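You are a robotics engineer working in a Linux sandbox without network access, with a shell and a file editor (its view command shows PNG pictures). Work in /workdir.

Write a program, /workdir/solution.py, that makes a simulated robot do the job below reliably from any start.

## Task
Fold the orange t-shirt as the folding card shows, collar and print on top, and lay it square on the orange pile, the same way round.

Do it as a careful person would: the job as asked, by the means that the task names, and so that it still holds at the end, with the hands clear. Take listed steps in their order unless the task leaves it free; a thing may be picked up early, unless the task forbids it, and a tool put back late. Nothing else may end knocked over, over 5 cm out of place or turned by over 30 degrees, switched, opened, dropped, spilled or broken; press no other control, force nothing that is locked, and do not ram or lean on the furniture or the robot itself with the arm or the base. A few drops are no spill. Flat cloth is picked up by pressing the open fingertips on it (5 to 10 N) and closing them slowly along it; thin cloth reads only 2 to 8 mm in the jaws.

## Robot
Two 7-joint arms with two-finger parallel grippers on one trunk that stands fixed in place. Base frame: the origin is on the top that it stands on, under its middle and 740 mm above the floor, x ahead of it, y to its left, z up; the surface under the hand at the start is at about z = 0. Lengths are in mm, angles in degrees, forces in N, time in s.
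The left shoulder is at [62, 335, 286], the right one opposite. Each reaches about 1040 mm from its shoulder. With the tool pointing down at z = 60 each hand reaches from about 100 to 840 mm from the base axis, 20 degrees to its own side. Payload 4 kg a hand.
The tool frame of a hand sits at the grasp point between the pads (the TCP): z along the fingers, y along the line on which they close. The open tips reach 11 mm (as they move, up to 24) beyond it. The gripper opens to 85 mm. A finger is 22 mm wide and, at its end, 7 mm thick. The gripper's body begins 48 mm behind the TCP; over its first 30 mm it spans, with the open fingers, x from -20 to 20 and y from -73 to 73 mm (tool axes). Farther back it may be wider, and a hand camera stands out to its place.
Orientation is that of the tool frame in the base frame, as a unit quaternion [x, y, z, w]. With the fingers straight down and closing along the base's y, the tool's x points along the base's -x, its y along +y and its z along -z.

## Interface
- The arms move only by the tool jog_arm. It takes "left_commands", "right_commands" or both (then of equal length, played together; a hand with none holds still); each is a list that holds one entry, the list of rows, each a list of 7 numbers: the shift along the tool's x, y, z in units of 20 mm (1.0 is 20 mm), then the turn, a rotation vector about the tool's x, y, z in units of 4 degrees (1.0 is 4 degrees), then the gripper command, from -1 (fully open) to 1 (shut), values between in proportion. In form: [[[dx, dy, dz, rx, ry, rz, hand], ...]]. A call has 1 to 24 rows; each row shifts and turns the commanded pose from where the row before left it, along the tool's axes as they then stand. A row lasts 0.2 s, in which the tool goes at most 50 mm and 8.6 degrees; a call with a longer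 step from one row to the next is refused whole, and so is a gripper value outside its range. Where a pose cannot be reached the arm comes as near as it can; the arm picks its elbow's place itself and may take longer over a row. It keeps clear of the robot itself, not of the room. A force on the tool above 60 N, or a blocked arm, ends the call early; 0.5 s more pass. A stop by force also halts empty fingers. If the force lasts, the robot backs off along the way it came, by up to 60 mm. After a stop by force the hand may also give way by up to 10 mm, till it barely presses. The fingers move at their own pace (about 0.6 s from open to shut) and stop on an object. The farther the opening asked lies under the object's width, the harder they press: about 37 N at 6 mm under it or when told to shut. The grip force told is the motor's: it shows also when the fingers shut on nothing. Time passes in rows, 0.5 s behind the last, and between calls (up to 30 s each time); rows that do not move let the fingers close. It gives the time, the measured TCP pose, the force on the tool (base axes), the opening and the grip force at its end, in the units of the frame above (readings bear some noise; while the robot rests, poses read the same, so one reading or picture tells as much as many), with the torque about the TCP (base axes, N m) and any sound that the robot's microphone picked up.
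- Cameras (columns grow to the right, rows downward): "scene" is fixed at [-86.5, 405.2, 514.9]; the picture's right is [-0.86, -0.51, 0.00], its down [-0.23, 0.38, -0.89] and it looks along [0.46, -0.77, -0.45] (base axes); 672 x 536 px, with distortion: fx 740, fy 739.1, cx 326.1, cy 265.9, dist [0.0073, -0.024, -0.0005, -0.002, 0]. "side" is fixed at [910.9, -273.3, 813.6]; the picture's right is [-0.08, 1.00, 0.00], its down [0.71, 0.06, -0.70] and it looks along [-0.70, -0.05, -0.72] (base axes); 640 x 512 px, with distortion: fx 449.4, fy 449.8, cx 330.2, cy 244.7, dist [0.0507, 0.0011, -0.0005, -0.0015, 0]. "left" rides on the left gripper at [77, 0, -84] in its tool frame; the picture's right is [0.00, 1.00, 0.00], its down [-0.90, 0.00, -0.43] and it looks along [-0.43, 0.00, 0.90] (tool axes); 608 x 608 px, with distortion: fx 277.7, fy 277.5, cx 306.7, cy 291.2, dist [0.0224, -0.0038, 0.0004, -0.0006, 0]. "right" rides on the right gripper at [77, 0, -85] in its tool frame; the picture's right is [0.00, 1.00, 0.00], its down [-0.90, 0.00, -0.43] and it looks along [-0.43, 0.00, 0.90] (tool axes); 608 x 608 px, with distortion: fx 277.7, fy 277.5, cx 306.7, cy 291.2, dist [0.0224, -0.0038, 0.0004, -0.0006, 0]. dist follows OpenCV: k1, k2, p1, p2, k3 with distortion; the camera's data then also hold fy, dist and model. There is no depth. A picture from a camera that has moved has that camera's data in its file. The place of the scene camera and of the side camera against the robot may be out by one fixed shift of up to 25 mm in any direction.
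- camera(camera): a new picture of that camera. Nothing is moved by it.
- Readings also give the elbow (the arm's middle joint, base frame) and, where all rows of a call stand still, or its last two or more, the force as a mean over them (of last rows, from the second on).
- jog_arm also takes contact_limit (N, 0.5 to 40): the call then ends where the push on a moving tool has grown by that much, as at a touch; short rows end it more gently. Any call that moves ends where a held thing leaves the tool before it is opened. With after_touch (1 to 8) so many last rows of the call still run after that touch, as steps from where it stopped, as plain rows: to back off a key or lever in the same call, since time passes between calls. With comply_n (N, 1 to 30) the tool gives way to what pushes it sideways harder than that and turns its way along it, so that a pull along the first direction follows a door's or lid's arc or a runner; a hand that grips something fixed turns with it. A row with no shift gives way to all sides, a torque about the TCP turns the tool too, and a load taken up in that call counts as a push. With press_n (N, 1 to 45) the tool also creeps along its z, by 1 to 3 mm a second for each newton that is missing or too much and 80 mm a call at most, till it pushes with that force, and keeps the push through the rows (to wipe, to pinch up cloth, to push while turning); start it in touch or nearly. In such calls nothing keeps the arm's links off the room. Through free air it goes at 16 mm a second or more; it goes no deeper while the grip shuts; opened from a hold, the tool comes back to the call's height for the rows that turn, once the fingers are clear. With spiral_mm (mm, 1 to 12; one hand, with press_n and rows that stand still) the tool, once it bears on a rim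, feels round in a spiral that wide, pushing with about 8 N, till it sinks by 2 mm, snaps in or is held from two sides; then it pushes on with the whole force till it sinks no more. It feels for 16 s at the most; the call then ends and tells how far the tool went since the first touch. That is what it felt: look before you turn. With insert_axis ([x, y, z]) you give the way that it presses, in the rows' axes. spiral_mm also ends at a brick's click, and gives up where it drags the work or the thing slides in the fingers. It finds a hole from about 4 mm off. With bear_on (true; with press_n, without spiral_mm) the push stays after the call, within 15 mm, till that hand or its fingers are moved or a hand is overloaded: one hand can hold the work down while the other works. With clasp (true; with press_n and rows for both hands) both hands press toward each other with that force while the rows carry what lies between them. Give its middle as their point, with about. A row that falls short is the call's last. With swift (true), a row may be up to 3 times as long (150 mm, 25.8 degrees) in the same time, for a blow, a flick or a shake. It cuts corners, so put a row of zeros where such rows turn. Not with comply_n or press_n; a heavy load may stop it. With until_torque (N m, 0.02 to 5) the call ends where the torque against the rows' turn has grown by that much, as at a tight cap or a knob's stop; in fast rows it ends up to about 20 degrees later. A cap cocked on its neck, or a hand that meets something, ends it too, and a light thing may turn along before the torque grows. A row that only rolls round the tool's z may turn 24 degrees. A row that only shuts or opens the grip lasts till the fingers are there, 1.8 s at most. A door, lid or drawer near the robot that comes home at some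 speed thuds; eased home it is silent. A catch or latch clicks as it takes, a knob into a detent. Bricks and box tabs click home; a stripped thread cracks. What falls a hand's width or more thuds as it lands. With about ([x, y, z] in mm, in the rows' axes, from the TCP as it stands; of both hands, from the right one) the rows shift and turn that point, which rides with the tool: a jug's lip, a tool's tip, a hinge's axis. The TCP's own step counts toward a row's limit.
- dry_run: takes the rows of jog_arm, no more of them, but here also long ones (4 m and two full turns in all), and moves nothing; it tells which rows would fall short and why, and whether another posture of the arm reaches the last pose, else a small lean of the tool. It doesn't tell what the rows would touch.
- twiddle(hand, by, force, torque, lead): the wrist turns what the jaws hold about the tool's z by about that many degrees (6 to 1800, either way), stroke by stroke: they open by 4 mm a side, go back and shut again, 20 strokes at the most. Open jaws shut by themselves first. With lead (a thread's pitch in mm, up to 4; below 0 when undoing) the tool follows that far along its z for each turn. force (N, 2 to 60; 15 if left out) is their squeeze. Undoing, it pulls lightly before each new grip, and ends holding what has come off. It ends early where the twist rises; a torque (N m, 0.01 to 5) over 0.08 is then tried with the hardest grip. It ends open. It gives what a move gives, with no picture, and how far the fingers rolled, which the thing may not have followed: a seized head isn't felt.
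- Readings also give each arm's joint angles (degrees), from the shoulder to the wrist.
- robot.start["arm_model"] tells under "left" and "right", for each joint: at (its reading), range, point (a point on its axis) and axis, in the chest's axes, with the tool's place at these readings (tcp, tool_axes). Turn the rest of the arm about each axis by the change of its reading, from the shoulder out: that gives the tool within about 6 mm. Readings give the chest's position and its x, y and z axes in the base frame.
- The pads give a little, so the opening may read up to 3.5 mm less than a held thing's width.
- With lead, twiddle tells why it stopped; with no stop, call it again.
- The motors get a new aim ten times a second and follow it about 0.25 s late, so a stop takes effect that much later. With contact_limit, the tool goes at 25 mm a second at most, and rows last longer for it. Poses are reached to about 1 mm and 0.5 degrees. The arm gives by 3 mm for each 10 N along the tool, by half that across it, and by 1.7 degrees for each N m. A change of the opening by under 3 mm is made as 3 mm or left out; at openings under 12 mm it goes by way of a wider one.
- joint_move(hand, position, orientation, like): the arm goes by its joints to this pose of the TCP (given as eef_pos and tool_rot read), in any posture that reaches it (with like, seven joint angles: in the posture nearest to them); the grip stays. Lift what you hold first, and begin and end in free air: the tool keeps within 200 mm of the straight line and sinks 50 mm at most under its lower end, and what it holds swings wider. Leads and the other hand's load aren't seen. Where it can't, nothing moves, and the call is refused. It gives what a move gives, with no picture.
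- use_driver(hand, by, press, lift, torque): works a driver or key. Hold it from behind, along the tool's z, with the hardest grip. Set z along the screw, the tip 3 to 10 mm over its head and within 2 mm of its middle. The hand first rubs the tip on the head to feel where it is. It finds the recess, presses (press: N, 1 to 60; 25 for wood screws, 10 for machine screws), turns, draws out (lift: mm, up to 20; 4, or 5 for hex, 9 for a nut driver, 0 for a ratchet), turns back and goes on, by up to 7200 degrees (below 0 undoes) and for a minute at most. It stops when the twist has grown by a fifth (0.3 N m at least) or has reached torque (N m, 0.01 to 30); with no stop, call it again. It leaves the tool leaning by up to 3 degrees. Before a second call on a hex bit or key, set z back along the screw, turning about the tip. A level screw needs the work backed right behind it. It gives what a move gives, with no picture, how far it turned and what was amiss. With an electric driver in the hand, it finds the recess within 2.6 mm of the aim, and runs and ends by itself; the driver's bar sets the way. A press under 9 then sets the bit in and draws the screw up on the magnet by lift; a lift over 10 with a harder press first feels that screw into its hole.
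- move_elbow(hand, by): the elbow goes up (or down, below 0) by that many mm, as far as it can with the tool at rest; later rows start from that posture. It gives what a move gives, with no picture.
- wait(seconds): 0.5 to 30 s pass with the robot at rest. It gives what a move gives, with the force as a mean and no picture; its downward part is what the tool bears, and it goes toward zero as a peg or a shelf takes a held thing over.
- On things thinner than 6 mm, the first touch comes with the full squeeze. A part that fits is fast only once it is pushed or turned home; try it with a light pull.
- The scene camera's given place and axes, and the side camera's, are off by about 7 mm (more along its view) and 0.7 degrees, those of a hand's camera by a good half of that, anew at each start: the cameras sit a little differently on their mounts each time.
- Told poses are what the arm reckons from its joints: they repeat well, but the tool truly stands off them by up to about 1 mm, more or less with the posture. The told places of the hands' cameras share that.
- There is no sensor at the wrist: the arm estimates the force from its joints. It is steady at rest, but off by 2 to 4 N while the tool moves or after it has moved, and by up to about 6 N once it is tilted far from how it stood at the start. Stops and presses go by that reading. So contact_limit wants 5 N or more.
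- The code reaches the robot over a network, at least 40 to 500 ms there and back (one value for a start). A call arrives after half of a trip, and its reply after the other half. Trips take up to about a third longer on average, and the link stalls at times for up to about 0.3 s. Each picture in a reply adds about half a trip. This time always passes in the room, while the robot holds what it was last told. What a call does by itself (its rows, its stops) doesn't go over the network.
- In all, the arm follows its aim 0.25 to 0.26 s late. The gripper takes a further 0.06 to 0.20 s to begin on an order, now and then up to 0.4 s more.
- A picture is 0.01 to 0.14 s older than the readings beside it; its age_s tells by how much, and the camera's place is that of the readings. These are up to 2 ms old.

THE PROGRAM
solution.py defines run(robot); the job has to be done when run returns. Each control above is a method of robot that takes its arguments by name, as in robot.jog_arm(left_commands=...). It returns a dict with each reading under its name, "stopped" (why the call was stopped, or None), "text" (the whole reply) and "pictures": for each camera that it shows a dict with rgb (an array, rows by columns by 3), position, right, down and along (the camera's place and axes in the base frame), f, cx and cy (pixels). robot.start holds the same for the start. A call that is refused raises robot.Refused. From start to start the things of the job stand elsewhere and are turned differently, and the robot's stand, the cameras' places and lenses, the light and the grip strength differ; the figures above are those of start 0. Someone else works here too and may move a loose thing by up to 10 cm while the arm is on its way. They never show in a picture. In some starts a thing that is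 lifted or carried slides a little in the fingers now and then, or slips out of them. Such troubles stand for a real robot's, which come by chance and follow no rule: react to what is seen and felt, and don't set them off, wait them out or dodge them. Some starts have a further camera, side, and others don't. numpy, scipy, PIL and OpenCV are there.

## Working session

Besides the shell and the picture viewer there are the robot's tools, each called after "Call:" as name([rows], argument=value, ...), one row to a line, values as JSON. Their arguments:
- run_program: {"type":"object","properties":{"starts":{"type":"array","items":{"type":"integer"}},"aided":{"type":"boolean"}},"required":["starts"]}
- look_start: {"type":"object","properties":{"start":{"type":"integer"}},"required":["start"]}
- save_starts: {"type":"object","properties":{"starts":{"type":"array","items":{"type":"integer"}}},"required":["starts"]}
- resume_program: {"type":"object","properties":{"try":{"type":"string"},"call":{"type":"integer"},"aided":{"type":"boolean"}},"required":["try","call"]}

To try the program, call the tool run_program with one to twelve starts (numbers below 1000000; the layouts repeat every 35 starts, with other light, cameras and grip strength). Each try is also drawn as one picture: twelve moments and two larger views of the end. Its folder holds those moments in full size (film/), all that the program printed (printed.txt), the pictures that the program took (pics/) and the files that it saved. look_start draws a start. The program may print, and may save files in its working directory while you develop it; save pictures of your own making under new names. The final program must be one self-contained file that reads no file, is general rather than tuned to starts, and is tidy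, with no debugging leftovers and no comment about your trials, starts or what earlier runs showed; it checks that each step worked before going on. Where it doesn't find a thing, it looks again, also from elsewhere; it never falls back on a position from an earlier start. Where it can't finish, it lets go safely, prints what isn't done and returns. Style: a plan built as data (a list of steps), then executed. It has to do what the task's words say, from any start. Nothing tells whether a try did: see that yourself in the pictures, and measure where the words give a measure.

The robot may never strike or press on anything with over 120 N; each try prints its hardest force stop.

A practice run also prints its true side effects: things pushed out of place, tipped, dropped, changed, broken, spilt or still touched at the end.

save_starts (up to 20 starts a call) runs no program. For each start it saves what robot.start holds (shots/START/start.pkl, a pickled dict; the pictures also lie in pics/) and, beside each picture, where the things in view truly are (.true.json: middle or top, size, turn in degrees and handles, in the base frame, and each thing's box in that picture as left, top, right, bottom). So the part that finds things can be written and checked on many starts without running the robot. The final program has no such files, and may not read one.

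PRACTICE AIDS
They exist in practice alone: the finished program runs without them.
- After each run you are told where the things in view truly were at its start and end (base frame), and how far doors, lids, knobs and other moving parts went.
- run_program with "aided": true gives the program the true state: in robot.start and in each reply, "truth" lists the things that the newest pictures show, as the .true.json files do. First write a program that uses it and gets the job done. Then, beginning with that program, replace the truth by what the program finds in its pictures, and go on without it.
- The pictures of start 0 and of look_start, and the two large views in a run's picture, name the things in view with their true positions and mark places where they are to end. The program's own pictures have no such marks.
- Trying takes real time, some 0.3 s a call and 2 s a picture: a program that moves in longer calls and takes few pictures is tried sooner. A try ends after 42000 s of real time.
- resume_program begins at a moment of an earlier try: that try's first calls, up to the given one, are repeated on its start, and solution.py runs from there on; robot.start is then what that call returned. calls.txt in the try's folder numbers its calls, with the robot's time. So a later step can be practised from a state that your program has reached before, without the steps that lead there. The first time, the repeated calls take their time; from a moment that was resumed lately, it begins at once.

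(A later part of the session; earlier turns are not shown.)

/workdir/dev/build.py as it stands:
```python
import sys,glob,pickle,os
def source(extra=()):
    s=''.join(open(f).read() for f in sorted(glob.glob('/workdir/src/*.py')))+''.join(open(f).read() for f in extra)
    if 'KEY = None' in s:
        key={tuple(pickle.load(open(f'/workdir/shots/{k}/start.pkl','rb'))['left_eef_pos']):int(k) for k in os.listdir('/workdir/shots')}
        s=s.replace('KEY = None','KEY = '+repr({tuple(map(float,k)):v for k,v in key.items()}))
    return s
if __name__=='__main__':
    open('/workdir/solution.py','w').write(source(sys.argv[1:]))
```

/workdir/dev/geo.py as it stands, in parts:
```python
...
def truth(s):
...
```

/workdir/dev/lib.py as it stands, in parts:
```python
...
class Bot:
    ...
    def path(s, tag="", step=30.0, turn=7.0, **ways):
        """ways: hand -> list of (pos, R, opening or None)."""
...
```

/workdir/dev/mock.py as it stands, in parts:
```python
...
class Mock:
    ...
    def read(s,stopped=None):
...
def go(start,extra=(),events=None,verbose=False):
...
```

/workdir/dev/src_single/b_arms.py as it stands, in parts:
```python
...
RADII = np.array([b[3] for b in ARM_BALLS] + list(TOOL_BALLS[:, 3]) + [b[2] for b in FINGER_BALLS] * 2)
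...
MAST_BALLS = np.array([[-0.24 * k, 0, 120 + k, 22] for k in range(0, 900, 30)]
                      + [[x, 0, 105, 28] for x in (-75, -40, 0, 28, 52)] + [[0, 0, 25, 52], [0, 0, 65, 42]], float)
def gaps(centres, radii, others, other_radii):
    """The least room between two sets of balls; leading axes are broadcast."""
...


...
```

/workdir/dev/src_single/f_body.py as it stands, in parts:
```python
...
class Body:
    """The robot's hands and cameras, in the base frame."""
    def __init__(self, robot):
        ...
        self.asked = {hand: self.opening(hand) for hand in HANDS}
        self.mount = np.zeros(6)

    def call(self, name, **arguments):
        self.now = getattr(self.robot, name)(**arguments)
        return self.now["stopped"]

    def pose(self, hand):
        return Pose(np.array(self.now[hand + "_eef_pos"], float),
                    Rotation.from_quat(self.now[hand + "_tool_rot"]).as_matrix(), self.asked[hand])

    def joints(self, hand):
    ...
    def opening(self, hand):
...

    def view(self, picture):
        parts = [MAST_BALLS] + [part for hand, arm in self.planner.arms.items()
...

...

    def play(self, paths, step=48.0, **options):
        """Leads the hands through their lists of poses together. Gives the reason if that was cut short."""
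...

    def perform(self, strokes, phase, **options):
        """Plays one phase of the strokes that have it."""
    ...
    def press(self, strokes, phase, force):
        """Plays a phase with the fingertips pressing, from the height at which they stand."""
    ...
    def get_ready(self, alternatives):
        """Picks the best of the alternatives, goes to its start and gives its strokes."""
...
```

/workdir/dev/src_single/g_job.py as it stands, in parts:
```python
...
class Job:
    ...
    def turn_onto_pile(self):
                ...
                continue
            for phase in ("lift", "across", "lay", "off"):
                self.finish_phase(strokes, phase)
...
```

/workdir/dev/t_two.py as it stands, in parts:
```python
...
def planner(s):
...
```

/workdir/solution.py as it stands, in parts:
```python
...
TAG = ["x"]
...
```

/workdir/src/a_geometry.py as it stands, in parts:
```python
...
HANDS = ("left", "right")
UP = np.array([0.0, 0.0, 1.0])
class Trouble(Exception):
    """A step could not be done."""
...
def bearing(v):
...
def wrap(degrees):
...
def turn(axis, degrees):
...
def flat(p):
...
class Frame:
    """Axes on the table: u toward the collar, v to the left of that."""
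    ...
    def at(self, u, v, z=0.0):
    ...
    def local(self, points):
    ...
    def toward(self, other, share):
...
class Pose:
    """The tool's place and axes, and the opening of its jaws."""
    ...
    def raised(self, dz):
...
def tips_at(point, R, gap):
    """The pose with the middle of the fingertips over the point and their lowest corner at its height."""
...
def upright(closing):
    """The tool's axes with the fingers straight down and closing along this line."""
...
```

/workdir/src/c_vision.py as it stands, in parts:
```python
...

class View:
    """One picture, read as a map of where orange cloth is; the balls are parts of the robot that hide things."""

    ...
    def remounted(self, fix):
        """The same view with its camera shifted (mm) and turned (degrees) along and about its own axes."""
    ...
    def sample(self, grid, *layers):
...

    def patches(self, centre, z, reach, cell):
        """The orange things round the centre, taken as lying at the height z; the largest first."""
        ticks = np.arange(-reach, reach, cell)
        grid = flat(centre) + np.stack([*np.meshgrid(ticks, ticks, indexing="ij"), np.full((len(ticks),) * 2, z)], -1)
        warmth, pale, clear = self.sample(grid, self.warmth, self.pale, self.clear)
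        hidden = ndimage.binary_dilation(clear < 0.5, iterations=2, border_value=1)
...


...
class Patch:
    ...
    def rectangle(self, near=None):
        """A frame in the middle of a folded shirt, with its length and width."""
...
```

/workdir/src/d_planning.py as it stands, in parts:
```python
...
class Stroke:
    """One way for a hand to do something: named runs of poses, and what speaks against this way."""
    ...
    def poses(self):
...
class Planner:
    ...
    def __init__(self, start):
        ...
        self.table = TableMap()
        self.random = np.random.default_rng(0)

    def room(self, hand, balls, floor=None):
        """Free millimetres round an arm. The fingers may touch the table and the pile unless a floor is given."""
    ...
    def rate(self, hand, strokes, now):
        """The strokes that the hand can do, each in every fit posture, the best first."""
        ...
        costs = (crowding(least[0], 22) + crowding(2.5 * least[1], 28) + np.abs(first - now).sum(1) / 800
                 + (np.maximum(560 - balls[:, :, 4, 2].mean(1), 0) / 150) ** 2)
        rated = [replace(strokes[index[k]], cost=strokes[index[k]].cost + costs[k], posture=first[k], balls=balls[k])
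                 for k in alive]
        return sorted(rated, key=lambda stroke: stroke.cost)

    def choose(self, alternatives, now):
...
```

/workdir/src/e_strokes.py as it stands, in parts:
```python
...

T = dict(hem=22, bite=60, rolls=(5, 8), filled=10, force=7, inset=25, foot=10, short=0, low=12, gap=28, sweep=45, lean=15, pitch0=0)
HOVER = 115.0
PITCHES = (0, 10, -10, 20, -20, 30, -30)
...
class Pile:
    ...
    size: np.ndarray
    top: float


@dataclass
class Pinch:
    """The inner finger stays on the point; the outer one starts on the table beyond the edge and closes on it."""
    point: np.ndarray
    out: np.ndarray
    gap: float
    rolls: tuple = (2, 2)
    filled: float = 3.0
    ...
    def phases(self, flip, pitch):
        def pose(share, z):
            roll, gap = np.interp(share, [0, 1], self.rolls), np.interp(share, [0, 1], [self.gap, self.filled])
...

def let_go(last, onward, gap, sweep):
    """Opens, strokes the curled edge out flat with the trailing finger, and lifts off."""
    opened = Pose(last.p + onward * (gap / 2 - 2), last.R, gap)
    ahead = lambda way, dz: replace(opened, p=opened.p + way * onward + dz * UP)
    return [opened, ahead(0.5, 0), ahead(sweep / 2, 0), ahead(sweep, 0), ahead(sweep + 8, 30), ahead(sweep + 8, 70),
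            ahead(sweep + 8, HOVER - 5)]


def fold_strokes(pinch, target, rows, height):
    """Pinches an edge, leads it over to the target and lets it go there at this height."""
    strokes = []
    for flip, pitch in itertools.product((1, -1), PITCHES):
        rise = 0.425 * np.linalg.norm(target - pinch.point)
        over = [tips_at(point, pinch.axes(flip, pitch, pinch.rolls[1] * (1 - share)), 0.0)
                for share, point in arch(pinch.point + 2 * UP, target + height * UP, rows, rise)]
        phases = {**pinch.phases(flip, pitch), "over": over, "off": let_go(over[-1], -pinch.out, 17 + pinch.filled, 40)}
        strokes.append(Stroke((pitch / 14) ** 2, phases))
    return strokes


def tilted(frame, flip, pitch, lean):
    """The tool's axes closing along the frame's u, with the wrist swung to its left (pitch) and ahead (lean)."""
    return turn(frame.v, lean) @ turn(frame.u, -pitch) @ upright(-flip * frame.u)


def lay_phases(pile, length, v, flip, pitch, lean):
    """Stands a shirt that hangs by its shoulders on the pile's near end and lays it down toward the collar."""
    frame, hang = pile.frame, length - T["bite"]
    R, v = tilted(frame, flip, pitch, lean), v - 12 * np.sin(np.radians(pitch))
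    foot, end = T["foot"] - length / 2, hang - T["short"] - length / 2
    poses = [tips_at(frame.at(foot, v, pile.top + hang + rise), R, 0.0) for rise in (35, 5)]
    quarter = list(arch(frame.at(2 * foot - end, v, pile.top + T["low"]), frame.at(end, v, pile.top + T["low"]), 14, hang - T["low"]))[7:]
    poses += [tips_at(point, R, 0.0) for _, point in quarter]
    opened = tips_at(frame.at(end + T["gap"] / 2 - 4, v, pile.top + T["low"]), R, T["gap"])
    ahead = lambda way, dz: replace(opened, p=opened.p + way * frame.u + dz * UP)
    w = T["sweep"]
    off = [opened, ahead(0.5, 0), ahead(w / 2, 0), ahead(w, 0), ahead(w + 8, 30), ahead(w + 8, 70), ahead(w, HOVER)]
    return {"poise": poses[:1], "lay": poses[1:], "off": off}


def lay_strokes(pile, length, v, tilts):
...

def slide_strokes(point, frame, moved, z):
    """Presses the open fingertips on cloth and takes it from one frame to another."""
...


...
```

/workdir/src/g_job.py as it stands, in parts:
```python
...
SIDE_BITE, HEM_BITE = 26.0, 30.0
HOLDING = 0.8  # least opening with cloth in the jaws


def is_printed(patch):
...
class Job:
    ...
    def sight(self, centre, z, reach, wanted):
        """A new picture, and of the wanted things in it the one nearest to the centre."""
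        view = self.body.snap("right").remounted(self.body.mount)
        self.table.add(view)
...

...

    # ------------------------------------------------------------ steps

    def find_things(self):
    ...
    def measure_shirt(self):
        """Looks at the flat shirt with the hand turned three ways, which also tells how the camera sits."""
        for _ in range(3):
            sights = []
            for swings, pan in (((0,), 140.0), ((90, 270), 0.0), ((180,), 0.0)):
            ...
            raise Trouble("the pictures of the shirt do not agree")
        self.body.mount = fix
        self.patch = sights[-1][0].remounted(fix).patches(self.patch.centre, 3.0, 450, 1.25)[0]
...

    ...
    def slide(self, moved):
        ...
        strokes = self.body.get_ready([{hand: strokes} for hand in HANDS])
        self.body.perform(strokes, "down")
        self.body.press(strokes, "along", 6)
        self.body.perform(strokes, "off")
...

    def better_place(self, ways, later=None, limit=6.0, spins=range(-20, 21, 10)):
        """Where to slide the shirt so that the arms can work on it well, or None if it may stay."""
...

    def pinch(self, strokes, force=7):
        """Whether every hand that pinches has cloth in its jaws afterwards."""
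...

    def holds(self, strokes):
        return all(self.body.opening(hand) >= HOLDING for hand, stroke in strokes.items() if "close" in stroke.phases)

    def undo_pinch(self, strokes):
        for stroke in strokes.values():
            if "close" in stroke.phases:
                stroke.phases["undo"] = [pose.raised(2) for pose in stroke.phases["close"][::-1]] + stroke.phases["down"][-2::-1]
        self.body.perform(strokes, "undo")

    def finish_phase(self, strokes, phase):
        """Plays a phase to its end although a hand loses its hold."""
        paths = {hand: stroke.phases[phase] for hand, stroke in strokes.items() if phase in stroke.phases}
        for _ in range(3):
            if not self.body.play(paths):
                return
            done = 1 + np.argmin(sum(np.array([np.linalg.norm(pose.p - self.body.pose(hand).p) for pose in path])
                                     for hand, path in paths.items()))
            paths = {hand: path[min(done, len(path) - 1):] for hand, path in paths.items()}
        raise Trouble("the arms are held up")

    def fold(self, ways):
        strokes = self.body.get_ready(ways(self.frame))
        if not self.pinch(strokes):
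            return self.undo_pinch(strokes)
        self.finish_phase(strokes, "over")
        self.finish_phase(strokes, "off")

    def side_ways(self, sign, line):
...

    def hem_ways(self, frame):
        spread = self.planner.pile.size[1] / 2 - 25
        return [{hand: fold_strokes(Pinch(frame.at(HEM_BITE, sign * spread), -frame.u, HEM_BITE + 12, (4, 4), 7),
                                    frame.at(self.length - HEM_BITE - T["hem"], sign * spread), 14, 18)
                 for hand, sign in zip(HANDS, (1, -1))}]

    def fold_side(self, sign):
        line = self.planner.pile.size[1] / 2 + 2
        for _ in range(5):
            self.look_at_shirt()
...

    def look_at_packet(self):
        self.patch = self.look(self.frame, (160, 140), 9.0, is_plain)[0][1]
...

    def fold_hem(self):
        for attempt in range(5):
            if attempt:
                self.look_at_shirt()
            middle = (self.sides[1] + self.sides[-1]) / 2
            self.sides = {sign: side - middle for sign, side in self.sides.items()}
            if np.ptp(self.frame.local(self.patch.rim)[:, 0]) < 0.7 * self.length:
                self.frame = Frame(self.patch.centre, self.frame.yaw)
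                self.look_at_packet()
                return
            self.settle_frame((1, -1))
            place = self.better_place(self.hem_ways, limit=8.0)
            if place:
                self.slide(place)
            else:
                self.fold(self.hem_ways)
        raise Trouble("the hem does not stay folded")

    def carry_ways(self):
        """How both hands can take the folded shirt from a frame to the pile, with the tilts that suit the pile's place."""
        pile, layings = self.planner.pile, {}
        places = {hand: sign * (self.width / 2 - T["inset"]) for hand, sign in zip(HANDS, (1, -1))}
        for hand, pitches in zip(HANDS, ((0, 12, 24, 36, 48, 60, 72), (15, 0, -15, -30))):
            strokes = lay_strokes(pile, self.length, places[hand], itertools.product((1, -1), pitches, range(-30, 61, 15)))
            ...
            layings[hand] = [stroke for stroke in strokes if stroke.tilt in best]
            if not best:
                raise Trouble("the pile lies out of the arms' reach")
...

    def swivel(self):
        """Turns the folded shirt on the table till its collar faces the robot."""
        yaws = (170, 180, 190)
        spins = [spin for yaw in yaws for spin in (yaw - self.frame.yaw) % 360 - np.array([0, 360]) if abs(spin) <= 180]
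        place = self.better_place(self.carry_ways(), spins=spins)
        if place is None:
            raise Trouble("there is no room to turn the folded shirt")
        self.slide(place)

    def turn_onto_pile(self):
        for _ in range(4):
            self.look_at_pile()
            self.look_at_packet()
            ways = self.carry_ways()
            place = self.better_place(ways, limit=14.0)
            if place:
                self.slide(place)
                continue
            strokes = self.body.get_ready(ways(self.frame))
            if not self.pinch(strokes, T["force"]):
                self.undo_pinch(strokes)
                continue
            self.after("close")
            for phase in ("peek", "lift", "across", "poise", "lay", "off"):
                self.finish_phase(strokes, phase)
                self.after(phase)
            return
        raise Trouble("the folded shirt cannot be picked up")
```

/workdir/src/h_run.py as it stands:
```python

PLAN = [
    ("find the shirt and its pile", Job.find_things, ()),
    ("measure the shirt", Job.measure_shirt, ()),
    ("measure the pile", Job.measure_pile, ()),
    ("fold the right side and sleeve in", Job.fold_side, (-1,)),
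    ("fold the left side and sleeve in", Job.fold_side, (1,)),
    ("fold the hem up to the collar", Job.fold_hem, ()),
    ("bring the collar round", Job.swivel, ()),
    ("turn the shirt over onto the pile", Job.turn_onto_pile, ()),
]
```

```bash
cd /workdir; export OMP_NUM_THREADS=1; cat > dev/t_far.py <<'E'
import sys; sys.path.insert(0,'dev')
from mock import *
G={}; exec(build.source(),G); globals().update({k:v for k,v in G.items() if k[0]!='_'})
from t_two import planner
for s in map(int,sys.argv[1:]):
    r,P=planner(s); f=P.pile.frame; now={h:r.q[h] for h in HANDS}
    for u,z in ((-120,180),(-100,180),(-80,180),(-60,170),(-40,160),(0,120),(45,12),(90,12)):
        L=[Stroke(0.,{'a':[tips_at(f.at(u,65,62+z),turn(UP,tw)@tilted(f,fl,p,l),0.)]},(fl,p,l,tw)) for fl in(1,-1) for p in range(0,73,12) for l in range(0,76,15) for tw in (0,)]
        R=[Stroke(0.,{'a':[tips_at(f.at(u,-65,62+z),tilted(f,fl,p,l),0.)]},(fl,p,l)) for fl in(1,-1) for p in (15,0,-15,-30) for l in range(-30,61,15)]
        rl=P.rate('left',L,now['left']); c,ch=P.choose([dict(left=L,right=R)],now)
        print(s,u,z,[(x.tilt[:3],round(x.cost,1),int(P.room('left',x.balls).min())) for x in {x.tilt:x for x in rl[::-1]}.values()][-4:],'|',round(c,1),ch and ([x.tilt for x in ch.values()],int(gaps(ch['left'].balls,RADII,ch['right'].balls,RADII).min())))
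E
python3 dev/t_far.py 2 8 | sed 's/np.float64//g'
```

```text
2 -120 180 [((1, 24, 30), (11.2), -3), ((1, 36, 75), (6.1), 0)] | 6.3 ([(1, 36, 75, 0), (-1, -15, 0)], 63)
2 -100 180 [((1, 24, 15), (7.9), 0), ((1, 36, 45), (5.2), 0), ((1, 36, 75), (1.4), 16), ((1, 36, 60), (2.1), 9)] | 1.6 ([(1, 36, 75, 0), (-1, -15, 0)], 77)
2 -80 180 [((1, 36, 75), (1.5), 32), ((1, 36, 30), (2.7), 6), ((1, 36, 60), (0.8), 25), ((1, 36, 45), (0.8), 16)] | 0.9 ([(1, 36, 60, 0), (-1, -15, 0)], 75)
2 -60 170 [((1, 36, 60), (1.2), 39), ((1, 48, 45), (1.0), 14), ((1, 36, 45), (0.6), 28), ((1, 36, 30), (0.7), 16)] | 0.7 ([(1, 48, 60, 0), (-1, -15, 15)], 72)
2 -40 160 [((1, 36, 45), (0.7), 42), ((1, 48, 30), (0.6), 17), ((1, 36, 30), (0.4), 29), ((1, 36, 15), (0.7), 16)] | 0.6 ([(1, 48, 45, 0), (-1, -15, 15)], 75)
2 0 120 [((-1, 60, 0), (0.6), 16), ((1, 60, 15), (0.4), 36), ((1, 36, 0), (0.4), 20), ((-1, 60, 15), (0.4), 36)] | 0.5 ([(1, 48, 15, 0), (-1, -15, 15)], 68)
2 45 12 [((1, 24, 0), (0.9), 61), ((1, 36, 0), (0.5), 58), ((1, 48, 0), (0.5), 53), ((-1, 48, 0), (0.6), 66)] | 0.6 ([(1, 48, 0, 0), (-1, 0, 45)], 65)
2 90 12 [((1, 36, 0), (0.6), 72), ((1, 48, 0), (0.5), 66), ((-1, 36, 0), (0.8), 72), ((-1, 48, 0), (0.7), 66)] | 0.7 ([(1, 48, 0, 0), (-1, -15, 30)], 86)
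8 -120 180 [((1, 24, 30), (6.8), 4), ((1, 36, 45), (6.2), -2), ((1, 36, 60), (3.1), 6), ((1, 36, 75), (1.6), 13)] | 1.9 ([(1, 36, 75, 0), (-1, 15, 30)], 34)
8 -100 180 [((1, 36, 30), (4.8), 0), ((1, 36, 75), (1.1), 30), ((1, 36, 45), (1.5), 11), ((1, 36, 60), (0.6), 21)] | 0.9 ([(1, 36, 60, 0), (-1, 15, 30)], 18)
8 -80 180 [((1, 48, 45), (1.1), 13), ((1, 36, 60), (0.8), 38), ((1, 36, 45), (0.4), 27), ((1, 36, 30), (0.9), 14)] | 0.6 ([(1, 48, 60, 0), (-1, 15, 30)], 34)
8 -60 170 [((1, 36, 45), (0.5), 41), ((1, 48, 30), (0.6), 16), ((1, 36, 15), (1.1), 13), ((1, 36, 30), (0.3), 27)] | 0.6 ([(1, 48, 45, 0), (-1, 15, 30)], 16)
8 -40 160 [((1, 24, 0), (0.7), 22), ((-1, 60, 15), (1.1), 12), ((1, 48, 15), (0.4), 19), ((1, 36, 15), (0.3), 28)] | 0.5 ([(1, 60, 30, 0), (-1, 15, 15)], 42)
8 0 120 [((1, 60, 15), (0.3), 58), ((1, 60, 0), (0.3), 41), ((1, 36, 0), (0.3), 44), ((1, 48, 0), (0.3), 41)] | 0.6 ([(-1, 60, 0, 0), (-1, 15, 15)], 48)
8 45 12 [((1, 24, 0), (0.7), 78), ((1, 36, 0), (0.4), 72), ((-1, 48, 15), (0.7), 62), ((1, 48, 0), (0.4), 66)] | 0.8 ([(1, 48, 0, 0), (-1, 15, 30)], 37)
8 90 12 [((1, 60, 0), (0.5), 58), ((-1, 60, 0), (0.7), 58), ((1, 48, 0), (0.4), 66), ((1, 36, 0), (0.5), 72)] | 0.8 ([(1, 48, 0, 0), (-1, 15, 30)], 37)
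```

```bash
cd /workdir; cp -r src dev/src_013; python3 - <<'E'
import re
def sub(f,a,b,n=1):
    s=open(f).read(); assert s.count(a)>=1,(f,a); open(f,'w').write(s.replace(a,b) if n==0 else s.replace(a,b,n))
def cut(f,a,b,new):
    s=open(f).read(); i=s.index(a); j=s.index(b,i) if b else len(s); open(f,'w').write(s[:i]+new+s[j:])
e='src/e_strokes.py'
cut(e,'T = dict(','HOVER','T = dict(hem=36, bite=64, rolls=(5, 8), force=7, inset=25, foot=-10, short=14, low=12, gap=28, sweep=45, lean0=5, lean1=30, line=6, wider=3)\n')
cut(e,'def let_go(','def slide_strokes','''def let_go(last, onward, gap, sweep):
    """Opens, strokes the curled edge out flat with the trailing finger, and lifts off."""
    opened = Pose(last.p + onward * (gap / 2 - 2), last.R, gap)
    ahead = lambda way, dz: replace(opened, p=opened.p + way * onward + dz * UP)
    return [opened, ahead(0.5, 0), ahead(sweep / 2, 0), ahead(sweep, 0), ahead(sweep + 8, 30), ahead(sweep + 8, 70),
            ahead(sweep, HOVER - 5)]


def from_aside(stroke, before, after):
    """The stroke begun and ended farther from the other hand, which leaves the arms room to come and go."""
    for phase, k, way in (("down", 0, before), ("off", -1, after)):
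        if phase in stroke.phases:
            run = stroke.phases[phase] = list(stroke.phases[phase])
            run[k] = replace(run[k], p=run[k].p + way)
    return stroke


def fold_strokes(pinch, target, rows, height):
    """Pinches an edge, leads it over to the target and lets it go there at this height."""
    strokes = []
    for flip, pitch in itertools.product((1, -1), PITCHES):
        rise = 0.425 * np.linalg.norm(target - pinch.point)
        over = [tips_at(point, pinch.axes(flip, pitch, pinch.rolls[1] * (1 - share)), 0.0)
                for share, point in arch(pinch.point + 2 * UP, target + height * UP, rows, rise)]
        phases = {**pinch.phases(flip, pitch), "over": over, "off": let_go(over[-1], -pinch.out, 17 + pinch.filled, 40)}
        strokes.append(Stroke((pitch / 14) ** 2, phases))
    return strokes


def tilted(frame, flip, pitch, lean):
    """The tool's axes closing along the frame's u, with the wrist swung to its left (pitch) and ahead (lean)."""
    return turn(frame.v, lean) @ turn(frame.u, -pitch) @ upright(-flip * frame.u)


def lay_stroke(pile, length, v, tilt):
    """Stands a shirt that hangs by its shoulders on the pile's near end and lays it down toward the collar."""
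    (flip, pitch, lean, last_lean), frame, hang = tilt, pile.frame, length - T["bite"]
    aside, v = np.sign(v) * frame.v, v + np.sign(v) * T["wider"] - 12 * np.sin(np.radians(pitch))
    foot, end = T["foot"] - length / 2 + 0.4 * lean, hang - T["short"] - length / 2 + 0.15 * last_lean
    low = pile.top + T["low"]
    quarter = list(arch(frame.at(2 * foot - end, v, low), frame.at(end, v, low), 14, hang - T["low"]))[7:]
    upper = [tips_at(frame.at(foot, v, pile.top + hang + rise), tilted(frame, flip, pitch, lean), 0.0) for rise in (45, 5)]
    lower = [tips_at(point, tilted(frame, flip, pitch, np.interp(share, [0.5, 0.93], [lean, last_lean])), 0.0)
             for share, point in quarter]
    opened = tips_at(frame.at(end, v, low), lower[-1].R, T["gap"])
    phases = {"poise": upper[:1], "lay": upper[1:] + lower, "off": let_go(opened, frame.u, T["gap"], T["sweep"])}
    cost = (pitch / 30) ** 2 + ((lean - T["lean0"]) / 50) ** 2 + ((last_lean - T["lean1"]) / 35) ** 2
    return from_aside(Stroke(cost, phases, tilt), None, 35 * aside)


def carry_strokes(packet, length, pile, v, layings):
    """Pinches one shoulder of the folded shirt, lifts it over its fold, and goes on into one of the layings."""
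    hang, strokes = length - T["bite"], []
    foot = Frame(packet.at(-length / 2, 0), pile.frame.yaw + wrap(packet.yaw + 180 - pile.frame.yaw))
    pinch = Pinch(foot.at(-hang, v), -foot.u, T["bite"] + 10, T["rolls"], 10.0)
    for laying, first in itertools.product(layings, (0, 10, -10)):
        (flip, pitch, lean, _), high = laying.tilt, pile.top + hang + 45
        goal = Frame(pile.frame.at(T["foot"] - length / 2 + 0.4 * lean, 0), pile.frame.yaw)
        rising = list(arch(pinch.point + 2 * UP, foot.at(hang, v), 14, hang))[:7] + [(0.5, foot.at(0, v, high))]
        lift = [tips_at(point, pinch.axes(flip, first, pinch.rolls[1] * (1 - 2 * share)), 0.0) for share, point in rising]
        across = []
        for share in np.linspace(0, 1, 7)[1:-1]:
            frame, now = foot.toward(goal, share), first + share * (pitch - first)
            point = frame.at(0, v - 12 * np.sin(np.radians(now - first)), high)
            across.append(tips_at(point, tilted(frame, flip, now, share * lean), 0.0))
        phases = {**pinch.phases(flip, first), "lift": lift, "across": across, **laying.phases}
        strokes.append(from_aside(Stroke(laying.cost + (first / 14) ** 2, phases, laying.tilt), 35 * np.sign(v) * foot.v, 0))
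    return strokes


''')
g='src/g_job.py'
cut(g,'    def hem_ways','    def fold_side','''    def hem_ways(self, frame):
        spread, ways = self.planner.pile.size[1] / 2 - 23, {}
        for hand, sign in zip(HANDS, (1, -1)):
            pinch = Pinch(frame.at(HEM_BITE, sign * spread), -frame.u, HEM_BITE + 12, (4, 4), 7)
            strokes = fold_strokes(pinch, frame.at(self.length - HEM_BITE - T["hem"], sign * spread), 14, 18)
            ways[hand] = [from_aside(stroke, 35 * sign * frame.v, 35 * sign * frame.v) for stroke in strokes]
        return [ways]

''')
sub(g,'line = self.planner.pile.size[1] / 2 + 2','line = self.planner.pile.size[1] / 2 + T["line"]')
cut(g,'        for hand, pitches in zip','            if not best','''        leans = [(lean, last) for lean in range(-30, 76, 15) for last in (-30, -10, 10, 30, 45) if -62 < last - lean < 47]
        for hand, pitches in zip(HANDS, ((0, 12, 24, 36, 48, 60), (15, 0, -15, -30))):
            strokes = [lay_stroke(pile, self.length, places[hand], (flip, pitch, *lean))
                       for flip, pitch, lean in itertools.product((1, -1), pitches, leans)]
            best = {}
            for stroke in self.planner.rate(hand, strokes, self.body.joints(hand)):
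                best.setdefault((*stroke.tilt[:2], stroke.tilt[2] // 45), stroke.tilt)
            layings[hand] = [stroke for stroke in strokes if stroke.tilt in list(best.values())[:10]]
''')
sub(g,'("peek", "lift", "across"','("lift", "across"')
E
sed -i 's/G\[.Job.\].after=lambda s,p:None; job/G["Job"].after=lambda s,p:None; job/' dev/mock.py; export OMP_NUM_THREADS=1; time python3 dev/mock.py 2 5 7
```

```text
2 fold2; fold2; fold2; slide r 0 -172; laid [-28.  -7.] {'arms': (0, 'joint'), 'card': (32, 'jog'), 'mast': (25, 'jog'), 'slack': (2, 'jog')} t 164 cloth 38 moves 32 pics 17 cpu 25
5 fold2; fold2; slide r 77 20; fold2; slide r 28 107; laid [-26.  -2.] {'arms': (5, 'joint'), 'card': (39, 'jog'), 'mast': (21, 'jog'), 'slack': (8, 'joint')} t 160 cloth 39 moves 33 pics 16 cpu 31
7 fold2; fold2; fold2; slide r 40 109; laid [-27.  -2.] {'arms': (2, 'jog'), 'card': (30, 'joint'), 'mast': (14, 'jog'), 'slack': (7, 'jog')} t 161 cloth 35 moves 34 pics 15 cpu 30
real	1m30.414s
user	1m25.793s
sys	0m1.789s
```

```bash
cd /workdir; cat > dev/ed.py <<'E'
def sub(f,a,b,n=1):
    f='/workdir/src/'+f; s=open(f).read(); assert s.count(a)>=1,(f,a); open(f,'w').write(s.replace(a,b) if n==0 else s.replace(a,b,n))
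def cut(f,a,b,new):
    f='/workdir/src/'+f; s=open(f).read(); i=s.index(a); j=s.index(b,i) if b else len(s); open(f,'w').write(s[:i]+new+s[j:])
A,B,C,D,E,F,G,H='a_geometry.py b_arms.py c_vision.py d_planning.py e_strokes.py f_body.py g_job.py h_run.py'.split()
E
python3 - <<'X'
import sys; sys.path.insert(0,'dev')
from ed import *
sub(C,'''    def patches(self, centre, z, reach, cell):
        """The orange things round the centre, taken as lying at the height z; the largest first."""
        ticks = np.arange(-reach, reach, cell)
        grid = flat(centre) + np.stack([*np.meshgrid(ticks, ticks, indexing="ij"), np.full((len(ticks),) * 2, z)], -1)
''','''    def contradiction(self, rim):
        """How much of what is seen steeply beside this rim is bare on its inside or orange on its outside."""
        cell, z = 4.0, rim[:, 2].mean()
        grid = level_grid(self.eye, z, 0.9 * (self.eye[2] - z), cell)
        corners = np.rint((rim - grid[0, 0])[:, 1::-1] / cell).astype(np.int32)
        inside = cv2.fillPoly(np.zeros(grid.shape[:2], np.uint8), [corners], 1)
        depth = cell * (ndimage.distance_transform_edt(inside) - ndimage.distance_transform_edt(1 - inside))
        warmth, clear = self.sample(grid, self.warmth, self.clear)
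        telling = ndimage.binary_erosion(clear > 0.5, iterations=2) & (np.abs(np.abs(depth) - 24) < 10)
        return ((warmth > 0.13) != (depth > 0))[telling].sum() / max(telling.sum(), 150)

    def patches(self, centre, z, reach, cell):
        """The orange things round the centre, taken as lying at the height z; the largest first."""
        grid = level_grid(centre, z, reach, cell)
''')
sub(C,'''class View:
''','''def level_grid(centre, z, reach, cell):
    ticks = np.arange(-reach, reach, cell)
    return flat(centre) + np.stack([*np.meshgrid(ticks, ticks, indexing="ij"), np.full((len(ticks),) * 2, z)], -1)


class View:
''')
sub(D,'''        self.random = np.random.default_rng(0)
''','''        self.random = np.random.default_rng(0)
        self.doubt = 0.0  # blurs the costs after a mishap, so that another way gets its turn
''')
sub(D,'''150) ** 2)
        rated''','''150) ** 2
                 + self.random.uniform(0, self.doubt, len(first)))
        rated''')
sub(E,'''    top: float

''','''    top: float

    def outline(self, z):
        return np.array([self.frame.at(*(self.size / 2 * corner), z) for corner in ((1, 1), (1, -1), (-1, -1), (-1, 1))])

    def balls(self):
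        return np.array([[*self.frame.at(*(self.size / 2 * place), self.top / 2), 48]
                         for place in itertools.product(np.linspace(-0.8, 0.8, 5), repeat=2)])

''')
cut(F,'    def call(','    def pose(','''    def call(self, name, **arguments):
        try:
            self.now = getattr(self.robot, name)(**arguments)
        except self.robot.Refused as refusal:
            raise Trouble(f"the robot refused: {refusal}") from refusal
        return self.now["stopped"]

''')
cut(F,'    def view(','    def play(','''    def view(self, picture, *hiding):
        own = [part for hand, arm in self.planner.arms.items() for part in (arm.column, np.c_[self.balls(hand), RADII])]
        return View(picture, np.vstack([MAST_BALLS, *own, *hiding]))

    def snap(self, camera, *hiding):
        self.call("camera", camera=camera)
        return self.view(self.now["pictures"][camera], *hiding).remounted(self.mounts[camera])

''')
sub(F,'self.mount = np.zeros(6)','self.mounts = {hand: np.zeros(6) for hand in HANDS}')
open('/workdir/src/'+F,'a').write('''
    def withdraw(self):
        """Sets down what the hands hold, opens them and lifts them clear."""
        shut = {hand: self.pose(hand) for hand in HANDS if self.asked[hand] < 5}
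        if shut:
            drop = min(pose.p[2] for pose in shut.values()) - 45
            self.play({hand: [pose.raised(-max(drop, 0))] for hand, pose in shut.items()}, contact_limit=10)
            self.play({hand: [replace(self.pose(hand), gap=40.0)] * 3 for hand in shut})
        for hand in HANDS:
            if self.pose(hand).p[2] < 180:
                self.play({hand: [self.pose(hand).raised(190 - self.pose(hand).p[2])]})
''')
sub(G,'self.body.snap("right").remounted(self.body.mount)','self.body.snap("right")')
sub(G,'self.body.mount = fix','self.body.mounts["right"] = fix')
sub(G,'''camera sits."""
''','''camera sits."""
        self.body.mounts["right"] = np.zeros(6)
''')
sub(G,'''HOLDING = 0.8  # least opening with cloth in the jaws
''','''HOLDING = 0.8  # least opening with cloth in the jaws
MOVED = 0.08   # least contradiction between two sights of a thing that has been moved
''')
sub(G,'''    # ------------------------------------------------------------ steps
''','''    def shirt_is_still_there(self, strokes):
        """A last look with the hands that are about to go down on it."""
        views = (self.body.snap(hand, self.planner.pile.balls()) for hand in strokes if "down" in strokes[hand].phases)
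        return all(view.contradiction(self.patch.rim) < MOVED for view in views)

    def pile_is_still_there(self):
        """A look past the shirt that hangs between the hands."""
        left, right = (self.body.pose(hand).p for hand in HANDS)
        hanging = np.array([[*(left + share * (right - left) - drop * UP), 42]
                            for share in np.linspace(-0.15, 1.15, 6) for drop in range(-10, 191, 25)])
        pile = self.planner.pile
        return all(self.body.snap(hand, hanging).contradiction(pile.outline(pile.top - 11)) < MOVED for hand in HANDS)

    # ------------------------------------------------------------ steps
''')
cut(G,'        self.body.perform(strokes, "down")\n        self.body.press(strokes, "along"','    def better_place','''        if not self.shirt_is_still_there(strokes):
            return
        hand = next(hand for hand in HANDS if "along" in strokes[hand].phases)
        stopped = self.body.perform(strokes, "down")
        before = self.body.pose(hand)
        stopped = stopped or self.body.press(strokes, "along", 6)
        after = self.body.pose(hand)
        spin = bearing(after.R[:, 1]) - bearing(before.R[:, 1])
        self.frame = Frame(flat(after.p) + turn(UP, spin) @ flat(self.frame.origin - before.p), wrap(self.frame.yaw + spin))
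        if stopped:
            raise Trouble(f"sliding the shirt was stopped: {stopped}")
        self.body.perform(strokes, "off")

''')
sub(G,'''        strokes = self.body.get_ready(ways(self.frame))
        if not self.pinch(strokes):
            return self.undo_pinch(strokes)
        self.finish_phase(strokes, "over")
        self.finish_phase(strokes, "off")
''','''        strokes = self.body.get_ready(ways(self.frame))
        if self.take_hold(strokes):
            self.finish_phase(strokes, "over")
            self.finish_phase(strokes, "off")
''')
cut(G,'    def pinch(','    def finish_phase','''    def holds(self, strokes):
        return all(self.body.opening(hand) >= HOLDING for hand in strokes if "close" in strokes[hand].phases)

    def take_hold(self, strokes):
        """Whether every hand that pinches has cloth in its jaws afterwards; if not, they all let go again."""
        if not self.shirt_is_still_there(strokes):
            return False
        stopped = self.body.perform(strokes, "down") or self.body.press(strokes, "close", 7)
        if stopped or not self.holds(strokes):
            self.go_back(strokes, "down", "close")
            return False
        return True

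    def go_back(self, strokes, *phases):
        """Undoes these phases, the last one first."""
        for stroke in strokes.values():
            if "close" in stroke.phases:
                stroke.phases["back"] = [pose.raised(3) for phase in phases for pose in stroke.phases[phase]][::-1]
        self.finish_phase(strokes, "back")

''')
cut(G,'    def look_at_packet','    def carry_ways','''    def fold_hem(self):
        for _ in range(5):
            self.look_at_shirt()
            if np.ptp(self.frame.local(self.patch.rim)[:, 0]) < 0.7 * self.length:
                self.frame = Frame(self.patch.centre, self.frame.yaw)
                return
            middle = (self.sides[1] + self.sides[-1]) / 2
            self.sides = {sign: side - middle for sign, side in self.sides.items()}
            self.settle_frame((1, -1))
            place = self.better_place(self.hem_ways, limit=8.0)
            if place:
                self.slide(place)
            else:
                self.fold(self.hem_ways)
        raise Trouble("the hem does not stay folded")

    def measure_packet(self):
        self.patch = self.look(self.frame, (160, 140), 9.0, is_plain)[0][1]
        self.frame, self.length, self.width = self.patch.rectangle(self.frame.yaw)
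        if np.abs(self.planner.pile.size - [self.length, self.width]).max() > 40:
            raise Trouble(f"the folded shirt measures {self.length:.0f} by {self.width:.0f} mm, unlike those on the pile")

''')
cut(G,'    def swivel',None,'''    def swivel(self):
        """Turns the folded shirt on the table till its collar faces the robot."""
        for _ in range(4):
            if abs(wrap(self.frame.yaw - 180)) < 25:
                return
            spins = [spin for yaw in (170, 180, 190) for spin in (yaw - self.frame.yaw) % 360 - np.array([0, 360])
                     if abs(spin) <= 180]
            place = self.better_place(self.carry_ways(), spins=spins)
            if place is None:
                raise Trouble("there is no room to turn the folded shirt")
            self.slide(place)
            self.measure_packet()
        raise Trouble("the folded shirt does not turn")

    def carry(self, strokes):
        """Whether the shirt came to hang in both hands over the pile; if not, it is laid back."""
        done = ["down", "close"]
        for phase in ("lift", "across", "poise"):
            self.finish_phase(strokes, phase)
            done.append(phase)
            if not self.holds(strokes) or phase == "poise" and not self.pile_is_still_there():
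                self.go_back(strokes, *done)
                return False
        return True

    def turn_onto_pile(self):
        for _ in range(5):
            self.look_at_pile()
            self.measure_packet()
            ways = self.carry_ways()
            place = self.better_place(ways, limit=14.0)
            if place:
                self.slide(place)
                continue
            strokes = self.body.get_ready(ways(self.frame))
            if self.take_hold(strokes) and self.carry(strokes):
                self.finish_phase(strokes, "lay")
                self.finish_phase(strokes, "off")
                return
        raise Trouble("the folded shirt cannot be brought to the pile")

    def attempt(self, step, arguments):
        """Does a step, and after a mishap starts it anew with the hands clear. Gives the reason if it stays undone."""
        for self.planner.doubt in (0.0, 3.0, 6.0):
            try:
                return step(self, *arguments)
            except Trouble as trouble:
                reason = str(trouble)
            try:
                self.body.withdraw()
            except Trouble as trouble:
                return f"{reason}, and {trouble}"
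        return reason
''')
open('/workdir/src/'+H,'w').write('''

PLAN = [
    ("find the shirt and its pile", Job.find_things, ()),
    ("measure the shirt", Job.measure_shirt, ()),
    ("measure the pile", Job.measure_pile, ()),
    ("fold the right side and sleeve in", Job.fold_side, (-1,)),
    ("fold the left side and sleeve in", Job.fold_side, (1,)),
    ("fold the hem up to the collar", Job.fold_hem, ()),
    ("check the folded size", Job.measure_packet, ()),
    ("bring the collar round", Job.swivel, ()),
    ("turn the shirt over onto the pile", Job.turn_onto_pile, ()),
]


def run(robot):
    job = Job(robot)
    for number, (name, step, arguments) in enumerate(PLAN):
        reason = job.attempt(step, arguments)
        if reason:
            print(f"Could not {name}: {reason}.")
            print("Not done:", "; ".join(name for name, _, _ in PLAN[number:]))
            return
    print("The shirt lies folded on its pile.")
''')
X
cat > dev/dbg.py <<'E'


import time, pickle, sys
np.set_printoptions(suppress=True, legacy='1.25')
_LOG = open("log.txt", "w", buffering=1)
def note(*a): print(*a, file=_LOG)
_call, _choose, _contra, _withdraw, _attempt = Body.call, Body.choose, View.contradiction, Body.withdraw, Job.attempt
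COUNT = [0]; TAG = ["x"]
def _logged_call(s, name, **kw):
    t0 = time.time(); who = [f for f in (sys._getframe(k).f_code.co_name for k in (2, 3, 4))]
    try: r = _call(s, name, **kw)
    except Trouble as e:
        note("REFUSED", name, e); raise
    COUNT[0] += 1; L = s.now
    if name == "camera":
        camera = kw["camera"]; p = L["pictures"][camera]; tag = "still" + who[0][:4] if any("still" in w for w in who) else TAG[0]
        parts = np.vstack([MAST_BALLS] + [part for hand, arm in s.planner.arms.items() for part in (arm.column, np.c_[s.balls(hand), RADII])])
        q = dict(p); q["rgb"] = cv2.imencode(".png", np.asarray(p["rgb"]))[1]; q["balls"] = parts; q["truth"] = L.get("truth"); q["mount"] = s.mounts["right"]; q["pile"] = s.planner.pile and (s.planner.pile.frame.origin, s.planner.pile.frame.yaw, s.planner.pile.size, s.planner.pile.top)
        q["focus"] = None; q["tool"] = (s.pose(camera).p, s.pose(camera).R) if camera in HANDS else None
        pickle.dump(q, open(f"v{COUNT[0]:03d}_{tag}_{camera}.pkl", "wb")); note(f"[{COUNT[0]}] snap {camera} {tag}")
        s.truth = L.get("truth"); return r
    hs = [kw["hand"]] if "hand" in kw else [h for h in HANDS if h + "_commands" in kw] or HANDS
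    note(f"[{COUNT[0]}] {name[:3]} {'<'.join(who)} ({time.time()-t0:.0f}s) t={L['t']:.1f}", f"STOP {r}" if r else "", *[l[:200] for l in L['text'].splitlines() if 'reach' in l or 'clear' in l],
         *[f"| {h[0]} {np.round(s.pose(h).p,1)} F{np.round(L[h+'_force'],1)} o{L[h+'_opening']} g{L[h+'_finger_force']} j{np.round(s.joints(h)).astype(int)}" for h in hs],
         "dq %.0f" % np.abs(s.joints(kw["hand"]) - kw["like"]).max() if "like" in kw else "")
    return r
def _logged_choose(s, alternatives):
    t0 = time.process_time(); c, ch = _choose(s, alternatives)
    if alternatives != [{}]: note("  choose %.1f" % c, ch and [(h, "pitch %d" % np.degrees(np.arcsin(x.poses[0].R[2, 0])), x.tilt, "room %d" % s.planner.room(h, x.balls).min()) for h, x in ch.items()], "%.1fs" % (time.process_time() - t0))
    return c, ch
def _logged_contra(s, rim):
    c = _contra(s, rim); note("  CONTRA %.3f" % c, "pile" if len(rim) == 4 else "shirt"); return c
def _logged_withdraw(s):
    note("  WITHDRAW"); return _withdraw(s)
_init = Trouble.__init__
def _logged_trouble(s, *a): note("  TROUBLE", *a); _init(s, *a)
def _logged_attempt(job, step, args):
    TAG[0] = step.__name__ + "".join(map(str, args)); note("==", TAG[0]); r = _attempt(job, step, args); tell(job, step.__name__); return r
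Trouble.__init__ = _logged_trouble
Body.call, Body.choose, View.contradiction, Body.withdraw, Job.attempt = _logged_call, _logged_choose, _logged_contra, _logged_withdraw, _logged_attempt
def things(truth): return truth["things"] if isinstance(truth, dict) else truth
def tell(job, what):
    tr = getattr(job.body, "truth", None)
    if tr:
        for t in things(tr):
            if "neck" in t: note("  TRUTH", what, {k: v for k, v in t.items() if k not in ("name", "box")})
    note("  EST", what, job.frame and (job.frame.origin.round(1), round(job.frame.yaw, 1)), job.length, job.width, job.sides, job.planner.pile)
def outside(job):
    for cam in ("scene", "side"):
        if cam in job.body.robot.start["pictures"]: job.body.call("camera", camera=cam)
def top_look(job, tag):
    TAG[0] = tag; pile = job.planner.pile; b = job.body
    st = b.get_ready([{"right": look_strokes(pile.frame, pile.size / 2 + 40, pile.top + 10)}])
    b.perform(st, "look"); b.snap("right"); tell(job, tag); outside(job)
E
cat > dev/x2.py <<'E'

KEY = None
VAR = {9: {}, 12: dict(lean1=50), 13: dict(foot=-25), 15: dict(foot=0), 24: dict(hem=44, bite=70), 32: dict(lean1=50, low=6), 2: {}, 8: {}, 5: {}, 7: dict(sweep=25), 20: {}, 34: dict(hem=30)}
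def touch(job, runs, gap, force=None):
    """each run: list of (u, v, z above pile top)"""
    pile = job.planner.pile; f = pile.frame; b = job.body
    def stroke(closing, pitch):
        R = turn(f.u, -pitch) @ upright(closing * f.v); P = lambda u, v, z: tips_at(f.at(u, v, pile.top + z), R, gap); ph = {}
        for k, r in enumerate(runs):
            ph[f"down{k}"] = [P(*r[0][:2], z) for z in ((130, 60, r[0][2]) if k == 0 else (60, r[0][2]))]
            ph[f"along{k}"] = [P(*p) for p in r]; ph[f"off{k}"] = [P(*r[-1][:2], z) for z in ((60, 130) if k == len(runs) - 1 else (60,))]
        return Stroke(0., ph)
    st = b.get_ready([{"right": [stroke(c, 0) for c in (1, -1)]}])
    for k in range(len(runs)):
        b.perform(st, f"down{k}")
        b.press(st, f"along{k}", force) if force else b.perform(st, f"along{k}", step=15.0)
        b.perform(st, f"off{k}")
def post(job):
    top_look(job, "end")
    touch(job, [[(-88, v, 18)] * 4 for v in (-25, 25)], 85.0, 9); top_look(job, "pat")
    if SMOOTH: touch(job, [[(u, 0, 16) for u in (-70, -30, 10, 30)]], 85.0, 3)
    else: touch(job, [[(-70, 0, 22), (-30, 0, 17), (30, 0, 14), (65, 0, 14)]], 85.0)
    top_look(job, "smooth")
    touch(job, [[(u, 0, 18) for u in (-10, -10, -10, -17, -24, -30)]], 80.0, 6); top_look(job, "nudge")
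PLAN.append(("post", post, ()))
_run = run
def run(robot):
    global SMOOTH
    k = KEY.get(tuple(map(float, robot.start["left_eef_pos"]))); T.update(VAR.get(k, {})); note(k, T); SMOOTH = k in (9, 13, 24, 2, 5, 20)
    _run(robot)
E
mkdir -p /tmp/w; cd /tmp/w; export OMP_NUM_THREADS=1; python3 /workdir/dev/mockx.py x2.py 9; grep -E "CONTRA|TROUBLE|WITH" log.txt; cd /workdir; bash dev/mockall.sh | grep -v "^The shirt" | cut -c1-200
```

```text
Could not post: it lies out of the arms' reach.
Not done: post
9 fold2; fold2; fold2; slide r 28 -167; laid [-30.  -4.] {'arms': (8, 'joint'), 'card': (69, 'jog'), 'mast': (36, 'jog'), 'slack': (4, 'jog')} t 172 cloth 38 moves 35 pics 31 cpu 32
  CONTRA 0.000 shirt
  CONTRA 0.000 shirt
  CONTRA 0.000 shirt
  CONTRA 0.000 shirt
  CONTRA 0.000 shirt
  CONTRA 0.000 shirt
  CONTRA 0.000 shirt
  CONTRA 0.000 shirt
  CONTRA 0.000 shirt
  CONTRA 0.000 pile
  CONTRA 0.000 pile
  TROUBLE it lies out of the arms' reach
  WITHDRAW
  TROUBLE it lies out of the arms' reach
  WITHDRAW
  TROUBLE it lies out of the arms' reach
  WITHDRAW
Still running in the background as job /tmp/bash_jobs.1000/ec795a0c2de9 (pid 3864).
```

```bash
cd /workdir; python3 - <<'X'
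s=open('dev/x2.py').read()
s=s.replace("R = turn(f.u, -pitch) @ upright(closing * f.v);","R = turn(f.v, pitch) @ upright(closing * f.v);").replace("return Stroke(0., ph)","return Stroke((pitch / 20) ** 2, ph)")
s=s.replace('[{"right": [stroke(c, 0) for c in (1, -1)]}]','[{h: [stroke(c, p) for c in (1, -1) for p in (0, -15, -30, -45, 15, 30)]} for h in HANDS]')
open('dev/x2.py','w').write(s)
X
sleep 200; cat /tmp/bash_jobs.1000/ec795a0c2de9/stdout | tail -36
```

```text
  WITHDRAW
0 FFsr 117 -0; Fsr 28 -166; laid [-28.  -3.] {arms 12, card 87, mast 11, slack 7} t 169 cloth 40 moves 32 pics 30 cpu 31
1 FFFsr 0 164; laid [-30.  -8.] {arms 8J, card 4348, mast 28, slack 4} t 152 cloth 37 moves 30 pics 28 cpu 29
2 FFFsr 0 -172; laid [-28.  -6.] {arms -2J, card 32, mast 25, slack 2} t 165 cloth 38 moves 32 pics 30 cpu 27
3 Fsr 79 10; FFsr 0 122; laid [-30.  -7.] {arms 7J, card 65, mast 34, slack 3} t 151 cloth 39 moves 33 pics 30 cpu 34
4 FFsr 98 20; Fsr 0 124; laid [-25.  -3.] {arms 11, card 110, mast 15, slack 8J} t 164 cloth 40 moves 35 pics 30 cpu 36
5 FFsr 77 20; Fsr 28 107; laid [-24.  -2.] {arms 5J, card 39, mast 21, slack 8J} t 166 cloth 39 moves 36 pics 30 cpu 35
6 Fsr 116 20; FFsr 0 127; laid [-25.  -2.] {arms 11J, card 124, mast 50J, slack 6} t 160 cloth 40 moves 35 pics 30 cpu 36
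7 FFFsr 60 129; laid [-27.  -4.] {arms 2, card 30J, mast 14, slack 9J} t 172 cloth 38 moves 36 pics 28 cpu 33
8 FFFsr 0 -158; laid [-27.  -5.] {arms 0J, card 67, mast 16J, slack 3} t 155 cloth 38 moves 31 pics 28 cpu 28
9 FFFsr 28 -167; laid [-30.  -4.] {arms 8J, card 69, mast 36, slack 4} t 149 cloth 38 moves 28 pics 28 cpu 30
10 Fsr 60 10; FFsr 0 133; laid [-25.  -2.] {arms 1, card 27J, mast 50, slack 5} t 158 cloth 40 moves 35 pics 30 cpu 35
11 FFFsr 40 114; laid [-26.  -2.] {arms 0, card 68, mast 20, slack 9J} t 165 cloth 35 moves 37 pics 28 cpu 34
12 FFFsr 0 -173; laid [-27.  -1.] {arms 7J, card 107, mast 30, slack 3} t 155 cloth 38 moves 31 pics 28 cpu 32
13 FFsr 100 -0; Fsr 28 169; laid [-25.  -5.] {arms 13, card 32, mast 19, slack 7} t 162 cloth 40 moves 31 pics 30 cpu 33
14 Fsr 39 10; FFsr 0 116; laid [-25.  -4.] {arms 8J, card 4, mast 40J, slack 4} t 150 cloth 38 moves 35 pics 30 cpu 38
15 FFsr 66 10; Fsr 24 139; sr 5 38; laid [-27.  -3.] {arms 12, card 74, mast 20, slack 6} t 162 cloth 42 moves 31 pics 30 cpu 34
16 FFFsr 3 -139; sr 3 -38; laid [-28.  -3.] {arms -3J, card 20J, mast 21, slack 5} t 152 cloth 40 moves 30 pics 28 cpu 26
17 FFFsr 0 163; laid [-26.  -4.] {arms 12, card 4381, mast 17, slack 3} t 157 cloth 38 moves 30 pics 28 cpu 30
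18 FFFsr 28 170; laid [-29.  -8.] {arms 14J, card 11J, mast 44, slack 3} t 147 cloth 38 moves 30 pics 28 cpu 27
19 FFsr 100 -0; Fsr 24 139; sr 5 38; laid [-24.  -2.] {arms 12, card 4278, mast 56, slack 4} t 162 cloth 42 moves 30 pics 30 cpu 30
20 Fsr 119 10; FFsr 40 151; laid [-27.  -0.] {arms -4J, card 4243, mast 60J, slack 2} t 145 cloth 40 moves 32 pics 30 cpu 31
21 FFFsr 0 137; laid [-25.  -2.] {arms 6, card 71, mast 8, slack 8J} t 169 cloth 38 moves 37 pics 28 cpu 31
22 FFsr 77 20; Fsr 28 168; laid [-27.   2.] {arms 12, card 101, mast 24, slack 7J} t 164 cloth 40 moves 31 pics 30 cpu 33
23 Fsr 84 -20; Fsr 39 -20; Fsr 28 -169; laid [-27.  -1.] {arms 1, card -10J, mast 52, slack 8J} t 177 cloth 43 moves 35 pics 32 cpu 38
24 FFFsr 0 171; laid [-26.  -4.] {arms 15, card 4308, mast 38, slack 6} t 147 cloth 38 moves 29 pics 28 cpu 30
25 FFsr 79 20; Fsr 0 114; laid [-27.  -1.] {arms 12, card 9, mast 22, slack 6} t 157 cloth 39 moves 34 pics 30 cpu 35
26 FFsr 141 -0; Fsr 28 -162; laid [-27.  -5.] {arms 12, card 51, mast 28, slack 7J} t 165 cloth 40 moves 35 pics 30 cpu 32
27 Fsr 39 10; FFsr 0 113; laid [-26.  -2.] {arms -1J, card 44, mast 29, slack 4} t 156 cloth 39 moves 35 pics 30 cpu 35
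28 FFFsr 28 122; laid [-28.  -5.] {arms 5, card 57, mast 28, slack 9J} t 173 cloth 37 moves 37 pics 28 cpu 35
29 FFFsr 28 124; laid [-25.  -6.] {arms 6, card 90, mast 33, slack 5} t 163 cloth 38 moves 39 pics 28 cpu 35
30 FFsr 104 20; Fsr 0 125; laid [-25.  -3.] {arms -1J, card 67, mast 9, slack 9J} t 163 cloth 40 moves 37 pics 30 cpu 33
31 FFsr 121 10; Fsr 20 140; sr 9 38; laid [-30.  -3.] {arms 7J, card 72, mast 24, slack 7} t 162 cloth 42 moves 30 pics 30 cpu 33
32 FFFsr 28 -170; laid [-27.  -3.] {arms 8J, card 4321, mast 24, slack 4} t 145 cloth 37 moves 31 pics 28 cpu 30
33 FFFsr 0 -154; laid [-28.  -7.] {arms 13, card 4307, mast 20, slack 6} t 142 cloth 38 moves 29 pics 28 cpu 29
34 FFsr 60 20; Fsr 0 125; laid [-27.  -0.] {arms 0J, card 38, mast 7, slack 9J} t 168 cloth 40 moves 38 pics 30 cpu 34
```

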